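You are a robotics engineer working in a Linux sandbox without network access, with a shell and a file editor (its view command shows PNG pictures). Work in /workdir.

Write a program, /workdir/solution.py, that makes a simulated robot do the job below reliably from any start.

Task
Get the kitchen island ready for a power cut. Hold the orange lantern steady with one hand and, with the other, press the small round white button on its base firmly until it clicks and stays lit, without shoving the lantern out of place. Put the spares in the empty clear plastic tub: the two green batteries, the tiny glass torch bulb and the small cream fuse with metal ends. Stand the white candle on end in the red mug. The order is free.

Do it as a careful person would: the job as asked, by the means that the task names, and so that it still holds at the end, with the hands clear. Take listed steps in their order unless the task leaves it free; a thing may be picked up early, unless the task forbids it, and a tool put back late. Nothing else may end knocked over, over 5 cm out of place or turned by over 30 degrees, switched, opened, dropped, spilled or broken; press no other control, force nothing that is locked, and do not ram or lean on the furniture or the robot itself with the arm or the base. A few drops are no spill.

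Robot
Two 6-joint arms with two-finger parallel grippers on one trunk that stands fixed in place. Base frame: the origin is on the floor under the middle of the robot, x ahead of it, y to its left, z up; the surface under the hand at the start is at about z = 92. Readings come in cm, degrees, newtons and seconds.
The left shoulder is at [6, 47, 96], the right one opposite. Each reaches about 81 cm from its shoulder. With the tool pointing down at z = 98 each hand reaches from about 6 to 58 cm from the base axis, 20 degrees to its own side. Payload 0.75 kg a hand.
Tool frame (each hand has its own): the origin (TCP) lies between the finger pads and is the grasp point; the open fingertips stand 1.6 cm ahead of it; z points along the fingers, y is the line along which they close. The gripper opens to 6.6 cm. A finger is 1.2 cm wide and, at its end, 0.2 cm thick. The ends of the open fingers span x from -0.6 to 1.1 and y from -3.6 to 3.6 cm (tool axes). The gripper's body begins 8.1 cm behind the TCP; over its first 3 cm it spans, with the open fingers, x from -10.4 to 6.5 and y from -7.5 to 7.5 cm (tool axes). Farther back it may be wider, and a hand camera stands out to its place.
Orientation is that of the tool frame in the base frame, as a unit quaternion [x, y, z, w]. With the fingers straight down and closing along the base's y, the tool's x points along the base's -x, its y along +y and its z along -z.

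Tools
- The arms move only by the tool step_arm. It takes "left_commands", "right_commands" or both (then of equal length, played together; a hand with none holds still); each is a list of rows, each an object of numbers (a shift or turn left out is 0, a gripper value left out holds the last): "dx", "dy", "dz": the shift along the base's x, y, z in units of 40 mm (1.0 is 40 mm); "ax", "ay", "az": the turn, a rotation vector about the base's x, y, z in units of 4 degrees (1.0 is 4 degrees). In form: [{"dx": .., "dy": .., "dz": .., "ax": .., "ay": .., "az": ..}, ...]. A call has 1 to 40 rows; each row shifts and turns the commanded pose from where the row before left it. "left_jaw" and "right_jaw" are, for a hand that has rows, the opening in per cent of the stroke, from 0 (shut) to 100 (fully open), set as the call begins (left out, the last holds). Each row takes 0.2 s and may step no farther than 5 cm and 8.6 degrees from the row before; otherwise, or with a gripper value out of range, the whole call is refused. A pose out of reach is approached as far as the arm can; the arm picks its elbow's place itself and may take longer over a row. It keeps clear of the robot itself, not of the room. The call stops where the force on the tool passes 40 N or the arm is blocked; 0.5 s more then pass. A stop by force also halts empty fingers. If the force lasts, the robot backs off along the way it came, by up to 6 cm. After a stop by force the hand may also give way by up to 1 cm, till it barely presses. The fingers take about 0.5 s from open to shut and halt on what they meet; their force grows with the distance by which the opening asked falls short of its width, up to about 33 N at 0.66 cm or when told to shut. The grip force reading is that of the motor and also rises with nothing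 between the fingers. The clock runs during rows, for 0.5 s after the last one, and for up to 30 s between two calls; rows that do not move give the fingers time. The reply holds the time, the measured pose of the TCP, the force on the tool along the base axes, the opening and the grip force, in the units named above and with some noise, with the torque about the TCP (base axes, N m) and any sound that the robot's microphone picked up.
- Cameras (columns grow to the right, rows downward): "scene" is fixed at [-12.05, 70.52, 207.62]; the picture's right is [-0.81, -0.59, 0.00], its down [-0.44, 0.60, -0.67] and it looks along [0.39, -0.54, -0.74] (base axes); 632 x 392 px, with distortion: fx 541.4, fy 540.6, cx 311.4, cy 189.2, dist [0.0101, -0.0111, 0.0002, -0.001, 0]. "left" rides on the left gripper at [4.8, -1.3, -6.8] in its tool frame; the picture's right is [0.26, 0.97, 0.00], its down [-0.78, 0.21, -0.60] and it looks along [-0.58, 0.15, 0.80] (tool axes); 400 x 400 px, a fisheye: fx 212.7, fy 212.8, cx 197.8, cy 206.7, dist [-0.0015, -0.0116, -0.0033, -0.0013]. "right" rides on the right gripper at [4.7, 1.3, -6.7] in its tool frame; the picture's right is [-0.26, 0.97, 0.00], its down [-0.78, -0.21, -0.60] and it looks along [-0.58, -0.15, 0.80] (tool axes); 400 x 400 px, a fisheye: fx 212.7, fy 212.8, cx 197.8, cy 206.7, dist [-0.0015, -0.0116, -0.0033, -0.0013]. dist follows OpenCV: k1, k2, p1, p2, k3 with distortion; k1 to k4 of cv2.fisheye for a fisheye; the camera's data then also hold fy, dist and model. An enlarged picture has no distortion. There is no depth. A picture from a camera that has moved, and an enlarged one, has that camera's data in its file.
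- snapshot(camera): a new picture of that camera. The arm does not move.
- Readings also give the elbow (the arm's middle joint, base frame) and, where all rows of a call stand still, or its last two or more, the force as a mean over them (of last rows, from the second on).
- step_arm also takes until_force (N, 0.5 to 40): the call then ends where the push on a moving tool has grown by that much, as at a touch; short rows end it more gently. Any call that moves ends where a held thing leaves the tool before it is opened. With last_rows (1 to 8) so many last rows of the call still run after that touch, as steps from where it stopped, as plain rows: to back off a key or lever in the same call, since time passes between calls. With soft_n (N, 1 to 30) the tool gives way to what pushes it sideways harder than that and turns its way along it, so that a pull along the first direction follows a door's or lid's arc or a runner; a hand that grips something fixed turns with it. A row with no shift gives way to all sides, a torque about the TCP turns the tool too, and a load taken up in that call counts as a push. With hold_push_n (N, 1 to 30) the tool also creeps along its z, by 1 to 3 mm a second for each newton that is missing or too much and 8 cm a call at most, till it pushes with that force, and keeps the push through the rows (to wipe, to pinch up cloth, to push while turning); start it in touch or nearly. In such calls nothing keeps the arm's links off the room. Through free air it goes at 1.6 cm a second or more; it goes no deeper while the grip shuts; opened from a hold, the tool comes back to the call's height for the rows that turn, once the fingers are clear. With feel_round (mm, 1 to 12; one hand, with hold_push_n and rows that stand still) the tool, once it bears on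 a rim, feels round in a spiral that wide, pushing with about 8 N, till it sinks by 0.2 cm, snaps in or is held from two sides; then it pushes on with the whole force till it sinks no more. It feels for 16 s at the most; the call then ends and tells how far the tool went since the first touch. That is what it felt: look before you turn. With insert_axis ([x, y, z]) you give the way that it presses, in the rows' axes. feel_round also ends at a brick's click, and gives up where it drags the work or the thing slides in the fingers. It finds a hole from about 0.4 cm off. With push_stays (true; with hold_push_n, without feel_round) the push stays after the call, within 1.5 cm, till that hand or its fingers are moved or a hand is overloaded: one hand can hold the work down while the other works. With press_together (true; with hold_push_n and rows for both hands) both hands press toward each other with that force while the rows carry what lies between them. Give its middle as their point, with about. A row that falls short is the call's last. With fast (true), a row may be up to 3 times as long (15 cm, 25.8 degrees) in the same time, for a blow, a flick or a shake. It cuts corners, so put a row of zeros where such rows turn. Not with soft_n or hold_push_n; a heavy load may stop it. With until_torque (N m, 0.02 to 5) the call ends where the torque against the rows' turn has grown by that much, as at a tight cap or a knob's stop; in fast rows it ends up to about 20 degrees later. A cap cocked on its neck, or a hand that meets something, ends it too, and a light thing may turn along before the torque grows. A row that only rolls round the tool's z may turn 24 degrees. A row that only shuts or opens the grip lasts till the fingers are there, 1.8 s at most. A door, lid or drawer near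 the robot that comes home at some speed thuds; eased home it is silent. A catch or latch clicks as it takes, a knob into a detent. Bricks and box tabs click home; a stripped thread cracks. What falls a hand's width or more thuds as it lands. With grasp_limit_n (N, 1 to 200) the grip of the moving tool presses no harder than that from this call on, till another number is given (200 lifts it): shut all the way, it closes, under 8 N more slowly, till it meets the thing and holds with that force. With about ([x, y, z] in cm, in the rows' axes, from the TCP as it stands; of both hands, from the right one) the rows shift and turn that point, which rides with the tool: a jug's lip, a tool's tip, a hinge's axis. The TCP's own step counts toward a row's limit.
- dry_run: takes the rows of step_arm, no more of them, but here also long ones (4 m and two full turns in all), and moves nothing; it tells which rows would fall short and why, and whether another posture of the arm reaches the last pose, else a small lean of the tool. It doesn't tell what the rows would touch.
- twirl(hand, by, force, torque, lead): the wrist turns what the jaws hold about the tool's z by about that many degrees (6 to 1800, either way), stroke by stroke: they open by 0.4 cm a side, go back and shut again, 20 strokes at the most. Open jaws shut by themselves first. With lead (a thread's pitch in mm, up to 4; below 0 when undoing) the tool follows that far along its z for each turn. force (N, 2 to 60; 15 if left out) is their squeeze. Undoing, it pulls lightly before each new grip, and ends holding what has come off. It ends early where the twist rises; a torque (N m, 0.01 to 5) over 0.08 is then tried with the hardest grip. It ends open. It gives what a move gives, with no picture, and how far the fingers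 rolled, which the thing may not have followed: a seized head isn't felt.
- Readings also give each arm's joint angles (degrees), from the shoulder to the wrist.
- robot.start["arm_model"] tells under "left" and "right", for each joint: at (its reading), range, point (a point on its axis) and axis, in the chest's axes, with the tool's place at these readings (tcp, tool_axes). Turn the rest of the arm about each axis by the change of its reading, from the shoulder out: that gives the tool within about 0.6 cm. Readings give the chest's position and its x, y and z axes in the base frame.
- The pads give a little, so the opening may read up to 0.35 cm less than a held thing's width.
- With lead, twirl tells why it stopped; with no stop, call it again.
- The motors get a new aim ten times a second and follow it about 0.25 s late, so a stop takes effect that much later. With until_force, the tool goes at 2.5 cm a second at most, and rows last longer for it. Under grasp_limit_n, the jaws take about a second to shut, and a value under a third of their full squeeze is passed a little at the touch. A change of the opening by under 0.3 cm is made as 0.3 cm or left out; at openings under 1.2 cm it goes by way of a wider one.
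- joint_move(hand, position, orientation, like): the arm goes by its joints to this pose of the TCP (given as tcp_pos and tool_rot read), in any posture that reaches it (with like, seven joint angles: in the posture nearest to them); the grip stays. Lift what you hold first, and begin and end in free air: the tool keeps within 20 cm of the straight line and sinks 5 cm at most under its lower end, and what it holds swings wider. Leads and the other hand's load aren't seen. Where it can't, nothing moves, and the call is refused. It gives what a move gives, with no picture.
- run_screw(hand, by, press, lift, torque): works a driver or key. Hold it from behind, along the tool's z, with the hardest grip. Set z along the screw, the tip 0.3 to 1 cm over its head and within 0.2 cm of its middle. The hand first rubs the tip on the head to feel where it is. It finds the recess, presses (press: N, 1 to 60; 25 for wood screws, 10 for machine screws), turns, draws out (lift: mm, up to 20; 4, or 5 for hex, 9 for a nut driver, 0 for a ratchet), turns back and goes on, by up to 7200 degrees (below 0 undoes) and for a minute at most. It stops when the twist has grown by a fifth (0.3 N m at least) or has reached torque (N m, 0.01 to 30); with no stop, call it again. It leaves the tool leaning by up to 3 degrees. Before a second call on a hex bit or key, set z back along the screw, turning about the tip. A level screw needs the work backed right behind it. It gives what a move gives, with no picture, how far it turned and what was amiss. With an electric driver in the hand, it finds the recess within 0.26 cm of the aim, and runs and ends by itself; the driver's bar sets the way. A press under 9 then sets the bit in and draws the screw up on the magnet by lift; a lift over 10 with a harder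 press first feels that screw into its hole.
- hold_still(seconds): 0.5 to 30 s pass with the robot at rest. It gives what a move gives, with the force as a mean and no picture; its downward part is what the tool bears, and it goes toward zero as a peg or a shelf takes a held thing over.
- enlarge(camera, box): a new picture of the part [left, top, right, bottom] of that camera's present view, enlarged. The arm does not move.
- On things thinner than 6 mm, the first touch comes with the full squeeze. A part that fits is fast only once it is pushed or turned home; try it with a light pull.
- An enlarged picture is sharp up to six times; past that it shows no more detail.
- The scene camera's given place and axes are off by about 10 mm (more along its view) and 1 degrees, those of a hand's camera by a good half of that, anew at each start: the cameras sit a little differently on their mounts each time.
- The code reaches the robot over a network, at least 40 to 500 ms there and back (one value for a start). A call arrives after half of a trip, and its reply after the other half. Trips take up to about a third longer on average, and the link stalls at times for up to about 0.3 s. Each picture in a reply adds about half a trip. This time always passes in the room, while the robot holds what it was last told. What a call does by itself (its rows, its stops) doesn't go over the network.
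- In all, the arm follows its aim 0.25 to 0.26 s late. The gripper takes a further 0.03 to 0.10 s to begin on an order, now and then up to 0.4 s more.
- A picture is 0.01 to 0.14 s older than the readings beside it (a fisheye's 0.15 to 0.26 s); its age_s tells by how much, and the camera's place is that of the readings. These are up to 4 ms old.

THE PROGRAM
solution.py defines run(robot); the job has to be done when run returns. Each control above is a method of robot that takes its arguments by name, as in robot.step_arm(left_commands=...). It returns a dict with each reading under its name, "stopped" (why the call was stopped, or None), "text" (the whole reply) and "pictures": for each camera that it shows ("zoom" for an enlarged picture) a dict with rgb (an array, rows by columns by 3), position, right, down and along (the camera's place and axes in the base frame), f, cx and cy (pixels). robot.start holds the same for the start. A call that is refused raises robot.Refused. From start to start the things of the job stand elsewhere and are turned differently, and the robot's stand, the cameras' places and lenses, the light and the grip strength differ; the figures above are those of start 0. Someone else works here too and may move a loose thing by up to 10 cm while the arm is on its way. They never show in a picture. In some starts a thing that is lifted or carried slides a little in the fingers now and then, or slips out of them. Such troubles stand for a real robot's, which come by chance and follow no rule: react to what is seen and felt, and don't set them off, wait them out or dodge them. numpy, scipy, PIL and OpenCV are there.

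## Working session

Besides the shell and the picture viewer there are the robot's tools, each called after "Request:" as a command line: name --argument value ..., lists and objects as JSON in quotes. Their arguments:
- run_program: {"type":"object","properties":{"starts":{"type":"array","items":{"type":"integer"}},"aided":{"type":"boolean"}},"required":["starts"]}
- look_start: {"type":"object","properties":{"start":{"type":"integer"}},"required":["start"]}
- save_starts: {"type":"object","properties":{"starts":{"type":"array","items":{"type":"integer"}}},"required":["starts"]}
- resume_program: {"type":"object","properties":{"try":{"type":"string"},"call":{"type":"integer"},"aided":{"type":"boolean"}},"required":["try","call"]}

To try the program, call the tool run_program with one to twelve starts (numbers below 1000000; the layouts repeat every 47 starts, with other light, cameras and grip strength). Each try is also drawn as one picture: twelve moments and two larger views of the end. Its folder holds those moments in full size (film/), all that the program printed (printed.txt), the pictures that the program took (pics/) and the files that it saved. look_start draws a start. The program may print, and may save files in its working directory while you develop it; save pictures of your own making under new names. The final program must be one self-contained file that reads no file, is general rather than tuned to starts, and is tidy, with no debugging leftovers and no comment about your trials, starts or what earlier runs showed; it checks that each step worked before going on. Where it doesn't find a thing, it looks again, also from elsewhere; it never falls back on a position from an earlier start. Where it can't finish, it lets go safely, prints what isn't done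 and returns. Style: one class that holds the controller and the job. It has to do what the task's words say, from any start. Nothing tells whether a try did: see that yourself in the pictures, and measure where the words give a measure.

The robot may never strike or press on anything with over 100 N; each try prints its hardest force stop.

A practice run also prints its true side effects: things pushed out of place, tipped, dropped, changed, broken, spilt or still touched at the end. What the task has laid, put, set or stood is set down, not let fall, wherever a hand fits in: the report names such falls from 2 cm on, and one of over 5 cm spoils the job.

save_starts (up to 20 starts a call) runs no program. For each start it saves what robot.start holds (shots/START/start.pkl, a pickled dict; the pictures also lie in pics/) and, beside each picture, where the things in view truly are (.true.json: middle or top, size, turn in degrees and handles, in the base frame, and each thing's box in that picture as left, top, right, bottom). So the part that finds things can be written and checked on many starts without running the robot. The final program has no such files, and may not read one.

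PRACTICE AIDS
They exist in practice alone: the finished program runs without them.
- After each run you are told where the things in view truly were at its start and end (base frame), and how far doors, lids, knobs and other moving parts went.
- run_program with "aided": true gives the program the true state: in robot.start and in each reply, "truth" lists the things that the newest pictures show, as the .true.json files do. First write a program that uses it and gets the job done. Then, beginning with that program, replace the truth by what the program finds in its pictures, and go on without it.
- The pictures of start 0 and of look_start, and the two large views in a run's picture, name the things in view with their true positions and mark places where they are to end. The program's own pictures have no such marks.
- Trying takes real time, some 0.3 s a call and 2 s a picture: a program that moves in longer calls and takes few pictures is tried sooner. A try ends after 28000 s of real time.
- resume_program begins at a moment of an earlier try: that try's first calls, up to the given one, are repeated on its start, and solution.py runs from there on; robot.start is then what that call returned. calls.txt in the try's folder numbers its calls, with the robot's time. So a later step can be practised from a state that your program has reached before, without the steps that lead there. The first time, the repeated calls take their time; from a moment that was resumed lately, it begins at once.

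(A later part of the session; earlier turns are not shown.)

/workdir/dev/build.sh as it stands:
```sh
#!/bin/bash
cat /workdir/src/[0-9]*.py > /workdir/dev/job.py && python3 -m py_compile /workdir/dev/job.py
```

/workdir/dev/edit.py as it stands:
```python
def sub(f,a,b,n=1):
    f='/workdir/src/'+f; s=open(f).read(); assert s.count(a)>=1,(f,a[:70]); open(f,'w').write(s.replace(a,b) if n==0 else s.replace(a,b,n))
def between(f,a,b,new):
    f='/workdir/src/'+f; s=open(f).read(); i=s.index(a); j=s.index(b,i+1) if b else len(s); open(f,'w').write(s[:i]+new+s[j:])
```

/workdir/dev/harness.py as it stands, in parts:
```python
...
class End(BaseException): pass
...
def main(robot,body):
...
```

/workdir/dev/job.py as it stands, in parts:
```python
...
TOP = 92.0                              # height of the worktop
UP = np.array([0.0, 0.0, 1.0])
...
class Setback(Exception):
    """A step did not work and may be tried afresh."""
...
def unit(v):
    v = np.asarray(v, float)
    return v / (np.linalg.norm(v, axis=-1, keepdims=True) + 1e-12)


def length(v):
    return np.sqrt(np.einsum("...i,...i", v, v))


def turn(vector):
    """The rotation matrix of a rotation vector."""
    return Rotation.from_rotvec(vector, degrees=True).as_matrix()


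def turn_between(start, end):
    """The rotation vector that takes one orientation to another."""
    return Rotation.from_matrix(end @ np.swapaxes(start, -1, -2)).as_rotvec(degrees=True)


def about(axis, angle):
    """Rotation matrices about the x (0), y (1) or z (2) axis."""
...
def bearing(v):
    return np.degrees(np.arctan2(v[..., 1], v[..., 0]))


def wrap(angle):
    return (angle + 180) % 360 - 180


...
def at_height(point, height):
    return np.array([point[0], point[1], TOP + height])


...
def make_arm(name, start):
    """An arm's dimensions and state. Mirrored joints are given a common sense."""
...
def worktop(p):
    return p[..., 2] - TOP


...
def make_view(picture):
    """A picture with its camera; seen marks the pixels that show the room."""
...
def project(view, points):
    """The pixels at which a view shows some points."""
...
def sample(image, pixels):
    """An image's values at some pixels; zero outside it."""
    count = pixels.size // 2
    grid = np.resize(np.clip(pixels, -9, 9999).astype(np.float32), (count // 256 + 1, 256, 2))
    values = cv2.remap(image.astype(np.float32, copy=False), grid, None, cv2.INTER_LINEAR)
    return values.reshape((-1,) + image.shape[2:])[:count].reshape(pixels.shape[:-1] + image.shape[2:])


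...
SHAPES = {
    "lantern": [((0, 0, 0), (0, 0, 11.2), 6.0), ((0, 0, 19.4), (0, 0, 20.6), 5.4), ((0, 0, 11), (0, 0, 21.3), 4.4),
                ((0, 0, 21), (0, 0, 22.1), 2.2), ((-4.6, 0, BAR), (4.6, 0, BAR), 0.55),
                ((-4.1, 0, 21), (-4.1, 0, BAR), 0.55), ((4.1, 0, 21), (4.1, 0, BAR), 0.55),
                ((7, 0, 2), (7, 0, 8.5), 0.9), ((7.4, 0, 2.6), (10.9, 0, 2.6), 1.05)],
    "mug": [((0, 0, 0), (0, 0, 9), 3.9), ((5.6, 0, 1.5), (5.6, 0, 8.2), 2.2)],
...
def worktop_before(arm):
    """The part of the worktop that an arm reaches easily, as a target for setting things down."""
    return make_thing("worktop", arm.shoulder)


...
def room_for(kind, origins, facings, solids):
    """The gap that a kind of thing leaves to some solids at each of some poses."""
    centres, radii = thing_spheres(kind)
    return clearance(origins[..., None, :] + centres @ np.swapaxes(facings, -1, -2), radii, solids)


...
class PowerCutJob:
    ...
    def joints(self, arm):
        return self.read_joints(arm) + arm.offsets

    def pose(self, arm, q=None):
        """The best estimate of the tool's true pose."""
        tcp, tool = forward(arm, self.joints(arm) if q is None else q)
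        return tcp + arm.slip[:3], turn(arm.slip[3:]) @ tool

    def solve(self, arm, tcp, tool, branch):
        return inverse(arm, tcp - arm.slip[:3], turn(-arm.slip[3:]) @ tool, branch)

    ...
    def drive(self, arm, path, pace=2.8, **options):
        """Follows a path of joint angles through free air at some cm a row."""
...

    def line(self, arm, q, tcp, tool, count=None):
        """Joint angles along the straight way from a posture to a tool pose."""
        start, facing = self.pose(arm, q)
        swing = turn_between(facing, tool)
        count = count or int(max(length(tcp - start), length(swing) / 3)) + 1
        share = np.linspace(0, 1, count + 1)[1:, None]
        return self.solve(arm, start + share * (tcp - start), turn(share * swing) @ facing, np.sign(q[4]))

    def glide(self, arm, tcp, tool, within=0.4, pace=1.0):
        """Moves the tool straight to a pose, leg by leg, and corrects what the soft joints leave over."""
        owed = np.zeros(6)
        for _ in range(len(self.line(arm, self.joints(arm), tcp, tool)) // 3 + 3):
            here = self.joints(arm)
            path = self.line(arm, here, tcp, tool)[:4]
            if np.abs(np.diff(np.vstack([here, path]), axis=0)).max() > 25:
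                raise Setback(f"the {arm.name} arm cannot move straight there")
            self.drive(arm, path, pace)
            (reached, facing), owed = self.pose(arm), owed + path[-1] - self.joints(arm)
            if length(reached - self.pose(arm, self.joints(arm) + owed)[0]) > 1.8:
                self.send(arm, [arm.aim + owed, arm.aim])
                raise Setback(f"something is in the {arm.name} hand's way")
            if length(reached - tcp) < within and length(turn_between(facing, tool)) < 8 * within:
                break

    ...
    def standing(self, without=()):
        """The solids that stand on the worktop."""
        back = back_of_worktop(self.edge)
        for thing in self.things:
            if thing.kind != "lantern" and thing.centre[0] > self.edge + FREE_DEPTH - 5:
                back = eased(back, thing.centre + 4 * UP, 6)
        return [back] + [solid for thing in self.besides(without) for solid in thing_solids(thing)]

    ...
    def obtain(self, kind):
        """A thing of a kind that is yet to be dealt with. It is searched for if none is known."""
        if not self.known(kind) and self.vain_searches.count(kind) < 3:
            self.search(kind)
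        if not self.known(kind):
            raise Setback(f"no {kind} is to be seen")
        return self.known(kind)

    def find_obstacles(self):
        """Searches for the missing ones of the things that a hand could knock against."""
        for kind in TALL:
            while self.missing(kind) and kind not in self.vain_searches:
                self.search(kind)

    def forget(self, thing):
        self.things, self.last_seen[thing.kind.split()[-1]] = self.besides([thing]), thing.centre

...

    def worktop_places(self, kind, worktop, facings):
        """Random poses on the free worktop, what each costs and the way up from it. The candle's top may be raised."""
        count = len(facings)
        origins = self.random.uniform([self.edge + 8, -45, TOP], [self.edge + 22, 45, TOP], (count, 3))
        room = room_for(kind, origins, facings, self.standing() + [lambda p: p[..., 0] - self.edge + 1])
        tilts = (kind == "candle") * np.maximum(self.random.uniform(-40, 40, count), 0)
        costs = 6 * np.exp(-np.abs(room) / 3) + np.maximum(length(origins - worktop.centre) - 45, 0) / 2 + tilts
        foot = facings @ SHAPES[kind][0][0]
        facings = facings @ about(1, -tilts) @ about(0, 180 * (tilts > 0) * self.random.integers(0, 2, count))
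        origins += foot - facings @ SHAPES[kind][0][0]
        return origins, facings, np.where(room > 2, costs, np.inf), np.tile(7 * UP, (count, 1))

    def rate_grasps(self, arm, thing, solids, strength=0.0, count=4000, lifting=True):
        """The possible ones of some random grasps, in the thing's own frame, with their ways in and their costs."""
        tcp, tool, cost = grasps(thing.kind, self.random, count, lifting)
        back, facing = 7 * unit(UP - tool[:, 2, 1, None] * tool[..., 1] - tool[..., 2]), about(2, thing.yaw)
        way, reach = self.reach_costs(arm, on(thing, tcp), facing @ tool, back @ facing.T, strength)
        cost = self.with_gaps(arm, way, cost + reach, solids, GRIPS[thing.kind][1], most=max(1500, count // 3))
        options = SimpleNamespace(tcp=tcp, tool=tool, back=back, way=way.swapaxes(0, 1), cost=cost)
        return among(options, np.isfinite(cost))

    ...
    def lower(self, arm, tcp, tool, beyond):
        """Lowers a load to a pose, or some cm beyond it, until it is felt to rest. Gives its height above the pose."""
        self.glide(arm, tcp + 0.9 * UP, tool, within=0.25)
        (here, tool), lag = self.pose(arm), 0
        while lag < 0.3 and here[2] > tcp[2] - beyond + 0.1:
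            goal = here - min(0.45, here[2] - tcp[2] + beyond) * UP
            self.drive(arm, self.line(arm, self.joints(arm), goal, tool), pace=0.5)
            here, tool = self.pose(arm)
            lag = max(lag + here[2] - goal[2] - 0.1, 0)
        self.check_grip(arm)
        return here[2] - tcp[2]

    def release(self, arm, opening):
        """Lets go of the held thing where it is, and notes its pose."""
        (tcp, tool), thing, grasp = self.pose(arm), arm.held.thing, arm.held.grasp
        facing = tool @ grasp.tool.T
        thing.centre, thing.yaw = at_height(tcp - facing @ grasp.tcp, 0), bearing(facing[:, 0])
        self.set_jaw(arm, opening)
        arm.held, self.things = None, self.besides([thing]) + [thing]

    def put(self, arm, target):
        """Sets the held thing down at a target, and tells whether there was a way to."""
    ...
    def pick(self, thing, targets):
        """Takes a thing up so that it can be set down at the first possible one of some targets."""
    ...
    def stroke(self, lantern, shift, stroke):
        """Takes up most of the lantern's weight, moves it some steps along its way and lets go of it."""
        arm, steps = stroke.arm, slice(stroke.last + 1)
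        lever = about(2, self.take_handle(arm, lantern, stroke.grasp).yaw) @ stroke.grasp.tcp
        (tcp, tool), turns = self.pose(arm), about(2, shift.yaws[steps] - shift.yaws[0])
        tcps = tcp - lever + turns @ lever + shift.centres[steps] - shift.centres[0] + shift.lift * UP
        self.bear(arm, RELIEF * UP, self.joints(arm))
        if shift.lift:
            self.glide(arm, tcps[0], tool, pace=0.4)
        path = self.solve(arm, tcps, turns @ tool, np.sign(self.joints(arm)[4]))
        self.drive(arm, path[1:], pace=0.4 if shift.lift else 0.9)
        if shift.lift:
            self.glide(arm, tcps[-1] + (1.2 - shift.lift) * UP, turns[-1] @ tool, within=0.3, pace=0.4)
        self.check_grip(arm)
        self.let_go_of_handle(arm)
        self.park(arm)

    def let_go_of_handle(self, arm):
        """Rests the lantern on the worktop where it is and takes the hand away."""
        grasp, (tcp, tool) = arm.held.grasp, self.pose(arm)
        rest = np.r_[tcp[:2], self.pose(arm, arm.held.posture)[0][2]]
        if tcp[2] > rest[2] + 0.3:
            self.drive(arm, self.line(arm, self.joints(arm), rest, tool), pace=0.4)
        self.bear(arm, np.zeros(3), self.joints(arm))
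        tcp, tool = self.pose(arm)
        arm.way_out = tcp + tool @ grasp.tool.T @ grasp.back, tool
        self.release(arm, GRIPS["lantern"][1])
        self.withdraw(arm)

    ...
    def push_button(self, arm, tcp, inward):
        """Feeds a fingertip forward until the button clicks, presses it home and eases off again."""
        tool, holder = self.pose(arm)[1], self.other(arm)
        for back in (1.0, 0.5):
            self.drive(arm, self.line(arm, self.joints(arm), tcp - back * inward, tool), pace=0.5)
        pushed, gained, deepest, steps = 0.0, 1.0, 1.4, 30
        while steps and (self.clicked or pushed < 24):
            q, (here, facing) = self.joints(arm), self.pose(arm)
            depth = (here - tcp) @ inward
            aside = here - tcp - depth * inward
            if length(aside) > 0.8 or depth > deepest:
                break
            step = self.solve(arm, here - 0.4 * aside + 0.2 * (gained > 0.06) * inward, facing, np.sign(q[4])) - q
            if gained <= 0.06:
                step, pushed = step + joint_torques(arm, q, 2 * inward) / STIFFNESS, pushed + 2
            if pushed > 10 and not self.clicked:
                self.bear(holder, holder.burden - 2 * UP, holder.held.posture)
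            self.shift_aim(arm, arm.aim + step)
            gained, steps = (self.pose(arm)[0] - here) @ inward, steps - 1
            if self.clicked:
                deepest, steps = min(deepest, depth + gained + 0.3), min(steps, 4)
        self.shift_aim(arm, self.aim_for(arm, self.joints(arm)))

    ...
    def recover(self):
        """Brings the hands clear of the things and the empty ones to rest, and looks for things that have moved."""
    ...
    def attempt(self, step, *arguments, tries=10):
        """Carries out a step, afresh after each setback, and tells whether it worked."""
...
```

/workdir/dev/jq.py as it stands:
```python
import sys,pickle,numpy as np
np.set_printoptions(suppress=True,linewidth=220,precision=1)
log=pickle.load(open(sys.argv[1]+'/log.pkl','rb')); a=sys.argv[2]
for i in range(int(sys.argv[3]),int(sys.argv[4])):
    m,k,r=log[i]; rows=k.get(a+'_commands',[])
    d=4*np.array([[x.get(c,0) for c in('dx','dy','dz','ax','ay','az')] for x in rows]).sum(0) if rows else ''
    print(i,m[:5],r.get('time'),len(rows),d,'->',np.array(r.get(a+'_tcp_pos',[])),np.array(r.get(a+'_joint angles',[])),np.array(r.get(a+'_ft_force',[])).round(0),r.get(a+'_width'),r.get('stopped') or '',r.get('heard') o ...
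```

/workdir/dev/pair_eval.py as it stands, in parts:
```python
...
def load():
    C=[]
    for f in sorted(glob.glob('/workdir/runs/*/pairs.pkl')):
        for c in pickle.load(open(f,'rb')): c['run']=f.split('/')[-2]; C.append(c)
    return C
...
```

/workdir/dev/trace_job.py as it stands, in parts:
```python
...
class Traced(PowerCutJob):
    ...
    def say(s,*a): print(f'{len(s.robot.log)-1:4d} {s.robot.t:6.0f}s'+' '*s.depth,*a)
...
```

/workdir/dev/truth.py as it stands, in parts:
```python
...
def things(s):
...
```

```bash
cd /workdir; grep -n -A14 "find_button" runs/041_start328/log.txt | cut -c1-150; n=$(grep "SOUND.*click" runs/041_start328/log.txt | awk '{print $2}'); echo $n; python3 dev/jq.py runs/041_start328 left 618 636 | cut -c1-170;  sed -n 620,624p runs/041_start328/calls.txt; cat dev/glow.py
```

```text
439: 600   1087s  find_button [-0.   -0.15 -0.08] [([53.8, -11.1, 105.5], -124.0, 1), -0.0]
440- 603   1091s    push [-0.03 -0.34 -0.08] F [ -6. -17.   2.] heard None 
441- 604   1093s    push [ 0.02 -0.08  0.03] F [ -6. -17.   2.] heard None 
442- 605   1094s    push [ 0.12  0.07 -0.  ] F [ -7. -19.   2.] heard None 
443-   SOUND 606 heard click
444- 607   1096s    push [ 0.21  0.18 -0.06] F [ -6. -20.   2.] heard click [([53.9, -11.1, 105.5], -124.0, 0), 0.2]
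445- 609   1098s    push [ 0.25  0.34 -0.01] F [ -6. -21.   2.] heard None [([53.9, -11.1, 105.5], -124.0, 0), 0.34]
446- 611   1099s    push [ 0.26  0.46 -0.09] F [ -8. -22.   2.] heard None [([53.9, -11.1, 105.5], -124.0, 0), 0.4]
447- 613   1101s    push [ 0.36  0.59 -0.15] F [ -8. -26.   2.] heard None [([54.0, -11.2, 105.4], -125.0, 0), 0.4]
448- 615   1103s    push [ 0.55  0.53 -0.18] F [ -5. -13.   2.] heard None [([54.0, -11.2, 105.4], -125.0, 0), 0.36]
449- 618   1106s  before set down [([54.0, -11.2, 105.4], -125.0, 0), -0.0] 0.97
450- 620   1108s  bear [0. 0. 0.] moved [-0.04  0.01  0.02] F [-7.36 -3.74 -8.6 ] [([54.0, -11.2, 105.4], -125.0, 0), -0.0]
451- 620   1108s  release right 3.8
452- 621   1110s   jaw right 3.8 -> 3.74 F 0.1 tip [ 53.88 -12.61  25.03] z [ 0.51  0.78 -0.37] q [ 26.   9.  80.  52.  38. 124.]
453- 624   1113s  let_go_of_handle [([54.0, -11.2, 105.4], -125.0, 0), -0.0]
606
618 snaps None 0  -> [] [] [] None  
619 step_ 1108.2 0  -> [43.  -4.7 97.9] [ 63.3  30.4   0.   86.3 -92.2  29.8 -23.7] [  8. -15.  -5.] 0.0  
620 snaps None 0  -> [] [] [] None  
621 step_ 1109.7 0  -> [43.  -4.7 97.9] [ 63.3  30.4   0.   86.3 -92.2  29.8 -23.7] [  6. -14.  -6.] 0.0  
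622 step_ 1111.3 0  -> [43.  -4.7 98. ] [ 63.3  30.3   0.   86.4 -92.3  29.8 -23.7] [  6. -13.  -4.] 0.0  
623 step_ 1112.9 0  -> [43.  -4.6 98. ] [ 63.3  30.3   0.   86.4 -92.3  29.8 -23.7] [  6. -12.  -4.] 0.0  
624 snaps None 0  -> [] [] [] None  
625 hold_ 1114.6 0  -> [43.  -4.6 98. ] [ 63.3  30.3   0.   86.4 -92.3  29.8 -23.7] [  6. -11.  -5.] 0.0  
626 step_ 1121.8 33 [ -17.5   52.9   20.2 -108.9    9.5  116.6] -> [ 25.7  48.2 120.7] [  3.  -34.3   0.   93.1  -6.4 103.7   3.6] [ 7. -2.  9.] 0.0  
627 step_ 1127.2 0  -> [ 25.6  48.2 120.7] [  2.9 -34.4   0.   93.3  -6.4 103.8   3.6] [ 5. -2.  5.] 0.0  
628 snaps None 0  -> [] [] [] None  
629 enlar None 0  -> [] [] [] None  
630 enlar None 0  -> [] [] [] None  
631 step_ 1132.0 0  -> [ 25.6  48.2 120.6] [  2.9 -34.4   0.   93.4  -6.4 103.8   3.6] [4. 0. 4.] 0.0  
632 enlar None 0  -> [] [] [] None  
633 enlar None 0  -> [] [] [] None  
634 snaps None 0  -> [] [] [] None  
635 step_ 1134.5 0  -> [ 25.6  48.2 120.6] [  2.9 -34.4   0.   93.4  -6.4 103.8   3.6] [ 4. -2.  3.] 0.0  
620 1108.3 s snapshot
621 1109.7 s step_arm
622 1111.3 s step_arm
623 1112.9 s step_arm
624 1113.0 s snapshot
import sys,pickle,glob,os; sys.path.insert(0,'/workdir/dev')
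from job import *
for f in sorted(glob.glob('/workdir/runs/*/log.pkl')):
    try: log=pickle.load(open(f,'rb'))
    except Exception as e: continue
    cl=[i for i,(m,k,r) in enumerate(log) if 'click' in str(r.get('heard') or r.get('text',''))[-200:]]
    if not cl: continue
    out=[]; t=0; crank=0; cen=None
    for i,(m,k,r) in enumerate(log):
        t=r.get('time',t)
        if i in cl: out.append(f'CLICK@{t:.0f}')
        for x in r.get('truth',[]):
            if x['name']=='lantern crank' and r.get('pictures'): crank=max(crank,abs(x['now']))
            if 'wind-up' in x['name'] and r.get('pictures'): cen=np.array(x['centre'])
        if i>cl[0] and m=='snapshot' and 'scene' in r.get('pictures',{}) and cen is not None:
            v=make_view(r['pictures']['scene']); d=unit((v.position-cen)*[1,1,0])
            p=project(v,np.array([cen+4*d+[0,0,z] for z in (-1,0,1)])); out.append(f'{sample(v.rgb,p).min(1).max():.0f}')
    print(f.split('/')[-2],'crank',crank,' '.join(out[:14]),flush=True)
```

```bash
cd /workdir; cat > dev/exp_latch.py <<'E'
"""Practice only: after the click on a lantern that has some charge, eases off at once and watches the globe."""
import sys; sys.path.insert(0,'/workdir/dev')
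from job import *
HOLD=0
def run(robot):
    cen=np.array([53.9,-11.1,105.5]); t=[robot.start['time']]
    def watch(tag):
        r=robot.snapshot(camera='scene'); v=make_view(r['pictures']['scene']); d=unit((v.position-cen)*[1,1,0])
        p=project(v,np.array([cen+4*d+[0,0,z] for z in np.arange(-2,4,.5)]))
        print(tag,t[0],'glow',sample(v.rgb,p).min(1).max().round(),[x['now'] for x in r['truth'] if x['name']=='lantern switch'])
    def go(d,n=1):
        r=robot.step_arm(left_commands=[dict(dx=0.83*d/4/n,dy=-0.56*d/4/n)]*n); t[0]=r['time']; print(' heard',r.get('heard'))
    watch('clicked'); go(0.5); watch('home')
    for k in range(HOLD): t[0]=robot.hold_still(seconds=3)['time']; watch('held')
    go(-4,2); watch('off')
    for k in range(10): t[0]=robot.hold_still(seconds=0.5+0.3*k)['time']; watch('later')
    go(4,8); watch('again'); go(0.5); watch('again'); go(0.5); watch('again'); go(-5,2); watch('off')
    for k in range(3): t[0]=robot.hold_still(seconds=1)['time']; watch('later')
E
cp dev/exp_latch.py solution.py
```

```text
(no output)
```

Request:
resume_program --try "041_start328" --call 606 --aided true

```text
start 328: the program ran to its end; ended at 1134 s after 39 calls; force stops 6, the hardest at 40 N; side effects: juice glass1 tipped; cartridge fuse on the floor; torch bulb on the floor; battery on the floor; food tub was pushed out of place; lantern crank was changed; picture: runs/044_start328/film.png
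truly, at the start (base frame, cm): wind-up lantern middle [52.3, -8.0, 105.4], turned 43.0 degrees; lantern switch middle [56.6, -12.7, 96.5], slid to -0.0 (shut 0.0, open 0.4); torch battery middle [44.2, 38.2, 95.0], turned -8.0 degrees; food tub middle [52.3, 9.5, 95.5], turned 2.0 degrees; torch battery middle [53.7, 39.9, 95.0], turned 18.0 degrees; torch bulb middle [50.9, 22.2, 92.6], turned -52.0 degrees; cartridge fuse middle [39.8, 8.3, 92.7], turned -8.0 degrees; household candle middle [40.3, -27.1, 93.0], turned -179.0 degrees; red mug middle [56.3, -34.4, 96.5], turned 163.0 degrees; sugar cane stick middle [64.2, 53.0, 93.4], turned -176.0 degrees; juice glass middle [67.0, 35.0, 96.8], turned 90.0 degrees; sugar cane stick middle [67.8, 53.0, 93.4], turned -4.0 degrees
truly, at the end (base frame, cm): wind-up lantern middle [54.5, -11.8, 105.4], turned -127.0 degrees; torch battery middle [45.1, -23.7, 3.0], turned 163.0 degrees; torch battery middle [19.9, 1.2, 6.3], turned 135.0 degrees; cartridge fuse middle [21.5, 10.3, 0.7], turned -62.0 degrees; household candle middle [58.2, -35.3, 100.6], turned -133.0 degrees; red mug middle [56.3, -34.4, 96.5], turned 163.0 degrees; lantern crank middle [50.7, -20.0, 95.9], turned to -26.9 degrees (shut 0.0, open 360.0); island gadget cupboard left drawer middle [51.8, -15.3, 76.8], slid to 0.0 (shut 0.0, open 30.0); juice glass middle [67.1, -23.1, 96.8], turned 91.0 degrees; coconut piece middle [68.7, 14.3, 93.1], turned 96.0 degrees; prep dish middle [71.0, 17.0, 93.2], turned 90.0 degrees; coconut piece middle [68.7, 19.7, 93.1], turned 105.0 degrees; coconut piece middle [73.3, 14.3, 93.1], turned 78.0 degrees; island bowl cupboard right drawer middle [51.8, 25.4, 76.8], slid to 0.0 (shut 0.0, open 30.0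); coconut piece middle [73.3, 19.7, 93.1], turned 87.0 degrees; fried plantain piece middle [72.6, -38.6, 93.9], turned 90.0 degrees
truly, parts that move: lantern switch slides from 0 (shut) to 4 (open) mm: -0 at the start, -0 to 2 on the way, 2 at the end; lantern crank turns from 0 (shut) to 360 (open) degrees: 0 at the start, -39.5 to 0.6 on the way, -26.9 at the end; island gadget cupboard right drawer slides from 0 (shut) to 300 (open) mm: 0 at the start, 0 to 0 on the way, 0 at the end; island gadget cupboard left drawer slides from 0 (shut) to 300 (open) mm: 0 at the start, 0 to 0 on the way, 0 at the end; island bowl cupboard right drawer slides from 0 (shut) to 300 (open) mm: 0 at the start, 0 to 0 on the way, 0 at the end; island bowl cupboard left drawer slides from 0 (shut) to 300 (open) mm: 0 at the start, 0 to 0 on the way, 0 at the end
clicked 1095.8 glow 255.0 []
 heard None
home 1096.7 glow 255.0 []
 heard None
off 1097.8 glow 253.0 []
later 1099.0 glow 253.0 []
later 1100.5 glow 253.0 []
later 1102.3 glow 253.0 []
later 1104.4 glow 67.0 []
later 1106.8 glow 64.0 []
later 1109.5 glow 63.0 []
later 1112.5 glow 67.0 []
later 1115.8 glow 63.0 []
later 1119.3 glow 67.0 []
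later 1123.2 glow 62.0 []
 heard click
again 1125.5 glow 62.0 []
 heard None
again 1126.4 glow 61.0 []
 heard None
again 1127.3 glow 63.0 []
 heard None
off 1128.4 glow 61.0 []
later 1130.1 glow 64.0 []
later 1131.8 glow 64.0 []
later 1133.5 glow 63.0 []
```

```bash
cd /workdir; cp dev/final_v1.py solution.py; ls runs/044_start328 runs/044_start328/film runs/044_start328/pics | tr '\n' ' ' | cut -c1-900; cat runs/044_start328/calls.txt | tail -42 | tr '\n' ';'
```

```text
runs/044_start328: calls.txt film film.png pics printed.txt solution.py  runs/044_start328/film: 00_0s.png 01_67s.png 02_161s.png 03_257s.png 04_437s.png 05_688s.png 06_1061s.png 07_1099s.png 08_1107s.png 09_1119s.png 10_1130s.png 11_1134s.png  runs/044_start328/pics: 660_scene.json 660_scene.png 662_scene.json 662_scene.png 664_scene.json 664_scene.png 666_scene.json 666_scene.png 668_scene.json 668_scene.png 670_scene.json 670_scene.png 672_scene.json 672_scene.png 674_scene.json 674_scene.png 676_scene.json 676_scene.png 678_scene.json 678_scene.png 680_scene.json 680_scene.png 682_scene.json 682_scene.png 684_scene.json 684_scene.png 686_scene.json 686_scene.png 688_scene.json 688_scene.png 690_scene.json 690_scene.png 692_scene.json 692_scene.png 694_scene.json 694_scene.png 696_scene.json 696_scene.png 698_scene.json 698_scene.png 
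604 1092.7 s step_arm;605 1094.2 s step_arm;606 1095.8 s step_arm;607 1095.9 s snapshot;608 1096.7 s step_arm;609 1096.8 s snapshot;610 1097.8 s step_arm;611 1097.9 s snapshot;612 1099.0 s hold_still;613 1099.1 s snapshot;614 1100.5 s hold_still;615 1100.6 s snapshot;616 1102.3 s hold_still;617 1102.4 s snapshot;618 1104.4 s hold_still;619 1104.5 s snapshot;620 1106.8 s hold_still;621 1106.9 s snapshot;622 1109.5 s hold_still;623 1109.6 s snapshot;624 1112.5 s hold_still;625 1112.5 s snapshot;626 1115.8 s hold_still;627 1115.8 s snapshot;628 1119.3 s hold_still;629 1119.4 s snapshot;630 1123.2 s hold_still;631 1123.3 s snapshot;632 1125.5 s step_arm;633 1125.6 s snapshot;634 1126.4 s step_arm;635 1126.5 s snapshot;636 1127.3 s step_arm;637 1127.4 s snapshot;638 1128.4 s step_arm;639 1128.5 s snapshot;640 1130.1 s hold_still;641 1130.2 s snapshot;642 1131.8 s hold_still;643 1131.9 s snapshot;644 1133.5 s hold_still;645 1133.6 s snapshot;
```

View /workdir/runs/044_start328/film.png

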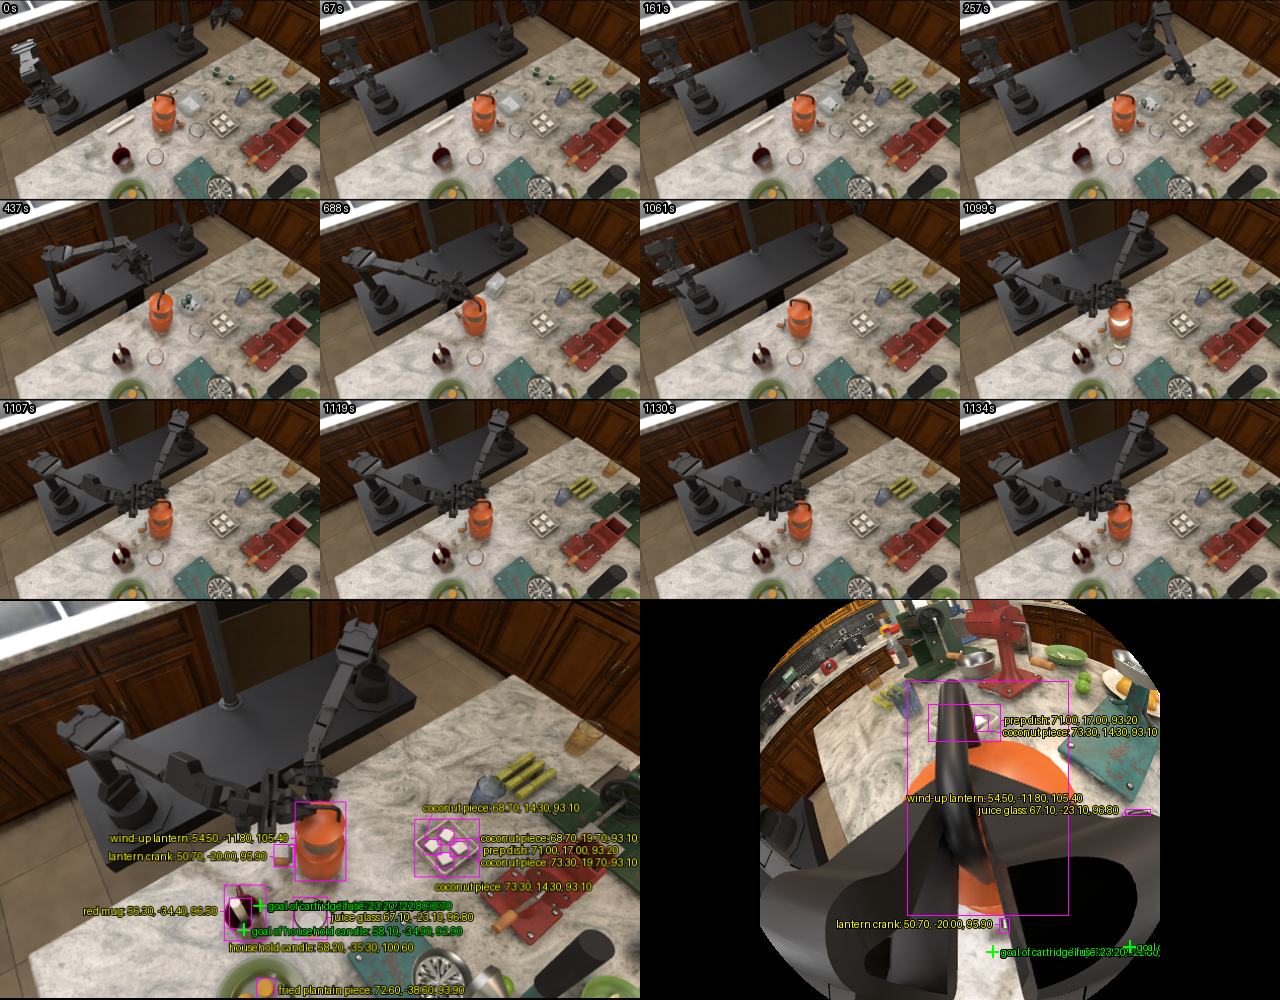

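```bash
cd /workdir; PYTHONPATH=dev python3 - <<'E'
from edit import sub, between
f='src/40_ctrl.py'
sub(f,'''    def glide(self, arm, tcp, tool, within=0.4, pace=1.0):''','''    def follow(self, arm, path, pace):
        """Drives along the joint angles of a tool's way. It is a setback if a joint would have to swing round."""
        if np.abs(np.diff(np.vstack([self.joints(arm), path]), axis=0)).max() > 25:
            raise Setback(f"the {arm.name} arm cannot move straight there")
        self.drive(arm, path, pace)

    def glide(self, arm, tcp, tool, within=0.4, pace=1.0):''')
sub(f,'''            here = self.joints(arm)
            path = self.line(arm, here, tcp, tool)[:4]
            if np.abs(np.diff(np.vstack([here, path]), axis=0)).max() > 25:
                raise Setback(f"the {arm.name} arm cannot move straight there")
            self.drive(arm, path, pace)
''','''            path = self.line(arm, tcp, tool)[:4]
            self.follow(arm, path, pace)
''')
sub(f,'''len(self.line(arm, self.joints(arm), tcp, tool)) // 3''','''len(self.line(arm, tcp, tool)) // 3''')
between(f,'    def line(self, arm, q, tcp, tool, count=None):','    def follow(','''    def line(self, arm, tcp, tool):
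        """Joint angles along the straight way to a tool pose."""
        start, facing = self.pose(arm)
        swing = turn_between(facing, tool)
        share = np.linspace(0, 1, int(max(length(tcp - start), length(swing) / 3)) + 2)[1:, None]
        return self.solve(arm, start + share * (tcp - start), turn(share * swing) @ facing, self.branch(arm))

''')
sub(f,'''    def solve(self, arm, tcp, tool, branch):''','''    def branch(self, arm):
        return np.sign(self.joints(arm)[4])

    def solve(self, arm, tcp, tool, branch):''')
f='src/80_lantern.py'
sub(f,'''        path = self.solve(arm, tcps, turns @ tool, np.sign(self.joints(arm)[4]))
        self.drive(arm, path[1:], pace=0.4 if shift.lift else 0.9)
''','''        self.follow(arm, self.solve(arm, tcps, turns @ tool, self.branch(arm))[1:], pace=0.4 if shift.lift else 0.9)
''')
sub(f,'''self.drive(arm, self.line(arm, self.joints(arm), rest, tool), pace=0.4)''','''self.follow(arm, self.line(arm, rest, tool), pace=0.4)''')
sub(f,'''self.drive(arm, self.line(arm, self.joints(arm), tcp - back * inward, tool), pace=0.5)''','''self.follow(arm, self.line(arm, tcp - back * inward, tool), pace=0.5)''')
sub(f,'''            step = self.solve(arm, here - 0.4 * aside + 0.2 * (gained > 0.06) * inward, facing, np.sign(q[4])) - q
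''','''            goal = here - 0.4 * aside + 0.2 * (gained > 0.06) * inward
            step = wrap(self.solve(arm, goal, facing, self.branch(arm)) - q)
''')
f='src/70_carry.py'
sub(f,'''self.drive(arm, self.line(arm, self.joints(arm), goal, tool), pace=0.5)''','''self.follow(arm, self.line(arm, goal, tool), pace=0.5)''')
between(f,'    def worktop_places(','    def rate_grasps(','''    def worktop_places(self, kind, worktop, facings):
        """Random poses on the free worktop, what each costs and the way up from it.

        The candle's top may be raised. A lying battery is best stood on end, to need less room in the tub.
        """
        count, (foot, _, radius) = len(facings), SHAPES[kind][0]
        origins = self.random.uniform([self.edge + 8, -45, TOP], [self.edge + 22, 45, TOP], (count, 3))
        room = room_for(kind, origins, facings, self.standing() + [lambda p: p[..., 0] - self.edge + 1])
        tilts = (kind == "candle") * np.maximum(self.random.uniform(-40, 40, count), 0)
        costs = 6 * np.exp(-np.abs(room) / 3) + np.maximum(length(origins - worktop.centre) - 45, 0) / 2 + tilts
        if kind == "lying battery":
            tilts = 90 * self.random.integers(0, 2, count)
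            costs += 10 * (tilts == 0)
        feet = origins + facings @ foot - radius * (1 - np.cos(np.radians(tilts[:, None]))) * UP
        facings = facings @ about(1, -tilts) @ about(0, 180 * (tilts > 0) * self.random.integers(0, 2, count))
        return feet - facings @ foot, facings, np.where(room > 2, costs, np.inf), np.tile(7 * UP, (count, 1))

''')
sub(f,'''        facing = tool @ grasp.tool.T
        thing.centre, thing.yaw = at_height(tcp - facing @ grasp.tcp, 0), bearing(facing[:, 0])
''','''        facing, middle = tool @ grasp.tool.T, np.mean(SHAPES[thing.kind][0][:2], axis=0)
        thing.centre, thing.yaw = at_height(tcp + facing @ (middle - grasp.tcp), 0), bearing(facing[:, 0])
        if thing.kind == "lying battery" and facing[2, 0] > 0.7:
            thing.kind = "battery"
''')
E
grep -n "self.line(" src/*.py; bash dev/build.sh; awk 'length>120' dev/job.py; python3 - <<'E'
import sys,pickle; sys.path.insert(0,'/workdir/dev')
from job import *
log=pickle.load(open('/workdir/runs/041_start328/log.pkl','rb'))
a=make_arm('right',log[0][2]); print(a.low,a.high)
E
```

```text
src/40_ctrl.py:135:        for _ in range(len(self.line(arm, self.joints(arm), tcp, tool)) // 3 + 3):
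src/40_ctrl.py:137:            path = self.line(arm, here, tcp, tool)[:4]
src/70_carry.py:138:            self.drive(arm, self.line(arm, self.joints(arm), goal, tool), pace=0.5)
src/80_lantern.py:168:            self.drive(arm, self.line(arm, self.joints(arm), rest, tool), pace=0.4)
src/80_lantern.py:193:            self.drive(arm, self.line(arm, self.joints(arm), tcp - back * inward, tool), pace=0.5)
[-175. -104.    2. -175. -105. -175.] [175.  70. 178. 175. 126. 175.]Traceback (most recent call last):
  File "<stdin>", line 3, in <module>
  File "/workdir/dev/edit.py", line 2, in sub
    f='/workdir/src/'+f; s=open(f).read(); assert s.count(a)>=1,(f,a[:70]); open(f,'w').write(s.replace(a,b) if n==0 else s.replace(a,b,n))
                           ~~~~^^^
FileNotFoundError: [Errno 2] No such file or directory: '/workdir/src/src/40_ctrl.py'
```

```bash
cd /workdir; PYTHONPATH=dev python3 - <<'E'
from edit import sub, between
f='40_ctrl.py'
sub(f,'''    def glide(self, arm, tcp, tool, within=0.4, pace=1.0):''','''    def follow(self, arm, path, pace):
        """Drives along the joint angles of a tool's way. It is a setback if a joint would have to swing round."""
        if np.abs(np.diff(np.vstack([self.joints(arm), path]), axis=0)).max() > 25:
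            raise Setback(f"the {arm.name} arm cannot move straight there")
        self.drive(arm, path, pace)

    def glide(self, arm, tcp, tool, within=0.4, pace=1.0):''')
sub(f,'''            here = self.joints(arm)
            path = self.line(arm, here, tcp, tool)[:4]
            if np.abs(np.diff(np.vstack([here, path]), axis=0)).max() > 25:
                raise Setback(f"the {arm.name} arm cannot move straight there")
            self.drive(arm, path, pace)
''','''            path = self.line(arm, tcp, tool)[:4]
            self.follow(arm, path, pace)
''')
sub(f,'''len(self.line(arm, self.joints(arm), tcp, tool)) // 3''','''len(self.line(arm, tcp, tool)) // 3''')
between(f,'    def line(self, arm, q, tcp, tool, count=None):','    def follow(','''    def line(self, arm, tcp, tool):
        """Joint angles along the straight way to a tool pose."""
        start, facing = self.pose(arm)
        swing = turn_between(facing, tool)
        share = np.linspace(0, 1, int(max(length(tcp - start), length(swing) / 3)) + 2)[1:, None]
        return self.solve(arm, start + share * (tcp - start), turn(share * swing) @ facing, self.branch(arm))

''')
sub(f,'''    def solve(self, arm, tcp, tool, branch):''','''    def branch(self, arm):
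        return np.sign(self.joints(arm)[4])

    def solve(self, arm, tcp, tool, branch):''')
f='80_lantern.py'
sub(f,'''        path = self.solve(arm, tcps, turns @ tool, np.sign(self.joints(arm)[4]))
        self.drive(arm, path[1:], pace=0.4 if shift.lift else 0.9)
''','''        self.follow(arm, self.solve(arm, tcps, turns @ tool, self.branch(arm))[1:], pace=0.4 if shift.lift else 0.9)
''')
sub(f,'''self.drive(arm, self.line(arm, self.joints(arm), rest, tool), pace=0.4)''','''self.follow(arm, self.line(arm, rest, tool), pace=0.4)''')
sub(f,'''self.drive(arm, self.line(arm, self.joints(arm), tcp - back * inward, tool), pace=0.5)''','''self.follow(arm, self.line(arm, tcp - back * inward, tool), pace=0.5)''')
sub(f,'''            step = self.solve(arm, here - 0.4 * aside + 0.2 * (gained > 0.06) * inward, facing, np.sign(q[4])) - q
''','''            goal = here - 0.4 * aside + 0.2 * (gained > 0.06) * inward
            step = wrap(self.solve(arm, goal, facing, self.branch(arm)) - q)
''')
f='70_carry.py'
sub(f,'''self.drive(arm, self.line(arm, self.joints(arm), goal, tool), pace=0.5)''','''self.follow(arm, self.line(arm, goal, tool), pace=0.5)''')
between(f,'    def worktop_places(','    def rate_grasps(','''    def worktop_places(self, kind, worktop, facings):
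        """Random poses on the free worktop, what each costs and the way up from it.

        The candle's top may be raised. A lying battery is best stood on end, to need less room in the tub.
        """
        count, (foot, _, radius) = len(facings), SHAPES[kind][0]
        origins = self.random.uniform([self.edge + 8, -45, TOP], [self.edge + 22, 45, TOP], (count, 3))
        room = room_for(kind, origins, facings, self.standing() + [lambda p: p[..., 0] - self.edge + 1])
        tilts = (kind == "candle") * np.maximum(self.random.uniform(-40, 40, count), 0)
        costs = 6 * np.exp(-np.abs(room) / 3) + np.maximum(length(origins - worktop.centre) - 45, 0) / 2 + tilts
        if kind == "lying battery":
            tilts = 90 * self.random.integers(0, 2, count)
            costs += 10 * (tilts == 0)
        feet = origins + facings @ foot - radius * (1 - np.cos(np.radians(tilts[:, None]))) * UP
        facings = facings @ about(1, -tilts) @ about(0, 180 * (tilts > 0) * self.random.integers(0, 2, count))
        return feet - facings @ foot, facings, np.where(room > 2, costs, np.inf), np.tile(7 * UP, (count, 1))

''')
sub(f,'''        facing = tool @ grasp.tool.T
        thing.centre, thing.yaw = at_height(tcp - facing @ grasp.tcp, 0), bearing(facing[:, 0])
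''','''        facing, middle = tool @ grasp.tool.T, np.mean(SHAPES[thing.kind][0][:2], axis=0)
        thing.centre, thing.yaw = at_height(tcp + facing @ (middle - grasp.tcp), 0), bearing(facing[:, 0])
        if thing.kind == "lying battery" and facing[2, 0] > 0.7:
            thing.kind = "battery"
''')
E
grep -n "self.line(" src/*.py; bash dev/build.sh; awk 'length>120' dev/job.py; cat dev/edit.py; sed -n '/def glide/,/def withdraw/p' dev/job.py
cat > dev/exp_upend.py <<'E'
"""Practice only: lays the batteries down, and forbids putting them into the tub lying."""
import sys,shutil; sys.path.insert(0,'/workdir/dev')
import trace_job, harness, job
from job import *
class T(trace_job.Traced):
    def tub_places(s,kind,*a):
        o,f,c,b=super().tub_places(kind,*a)
        return o,f,c+(np.inf if kind=='lying battery' else 0),b
    def topple(s,thing):
        arm=s.pick(thing,[worktop_before(min(s.arms,key=lambda a:length(a.shoulder-thing.centre)))])
        g=arm.held.grasp; side=unit(np.cross(g.tool[:,1],UP)); side*=np.sign(-side@g.tool[:,2]+1e-6)
        R=np.array([UP,np.cross(side,UP),side])       # standing frame -> lying frame
        g.tcp,g.tool=R@(g.tcp-3*UP)+1.7*UP,R@g.tool
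        tilt=about(1,-30); g.tcp,g.tool=tilt@(g.tcp-1.7*UP)+3.3*UP,tilt@g.tool
        thing.kind='lying battery'
        class R0:
            def __getattr__(_,n): return getattr(rnd,n)
            def integers(_,a,b,n): return np.zeros(n,int)
        rnd=s.random; s.random=R0()
        try: ok=s.put(arm,worktop_before(arm))
        finally: s.random=rnd
        s.say('toppled',ok)
        if ok: s.forget(thing)
        else: raise harness.End('no topple')
def body(robot):
    s=T(robot); s.attempt(s.survey)
    for n in (1,2):
        s.attempt(lambda:s.topple(s.obtain('battery')),tries=2)
        s.recover(); s.find_obstacles(); s.things.sort(key=lambda t:t.kind!='lying battery')
        s.say('RESULT',s.attempt(s.deliver,'battery','tub',n,tries=5))
def run(robot):
    shutil.copy('/workdir/dev/job.py','job.py'); harness.main(robot,body)
E
cp dev/exp_upend.py solution.py
```

```text
src/40_ctrl.py:143:        for _ in range(len(self.line(arm, tcp, tool)) // 3 + 3):
src/40_ctrl.py:144:            path = self.line(arm, tcp, tool)[:4]
src/70_carry.py:143:            self.follow(arm, self.line(arm, goal, tool), pace=0.5)
src/80_lantern.py:167:            self.follow(arm, self.line(arm, rest, tool), pace=0.4)
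src/80_lantern.py:192:            self.follow(arm, self.line(arm, tcp - back * inward, tool), pace=0.5)
def sub(f,a,b,n=1):
    f='/workdir/src/'+f; s=open(f).read(); assert s.count(a)>=1,(f,a[:70]); open(f,'w').write(s.replace(a,b) if n==0 else s.replace(a,b,n))
def between(f,a,b,new):
    f='/workdir/src/'+f; s=open(f).read(); i=s.index(a); j=s.index(b,i+1) if b else len(s); open(f,'w').write(s[:i]+new+s[j:])
    def glide(self, arm, tcp, tool, within=0.4, pace=1.0):
        """Moves the tool straight to a pose, leg by leg, and corrects what the soft joints leave over."""
        owed = np.zeros(6)
        for _ in range(len(self.line(arm, tcp, tool)) // 3 + 3):
            path = self.line(arm, tcp, tool)[:4]
            self.follow(arm, path, pace)
            (reached, facing), owed = self.pose(arm), owed + path[-1] - self.joints(arm)
            if length(reached - self.pose(arm, self.joints(arm) + owed)[0]) > 1.8:
                self.send(arm, [arm.aim + owed, arm.aim])
                raise Setback(f"something is in the {arm.name} hand's way")
            if length(reached - tcp) < within and length(turn_between(facing, tool)) < 8 * within:
                break

    def withdraw(self, arm):
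```

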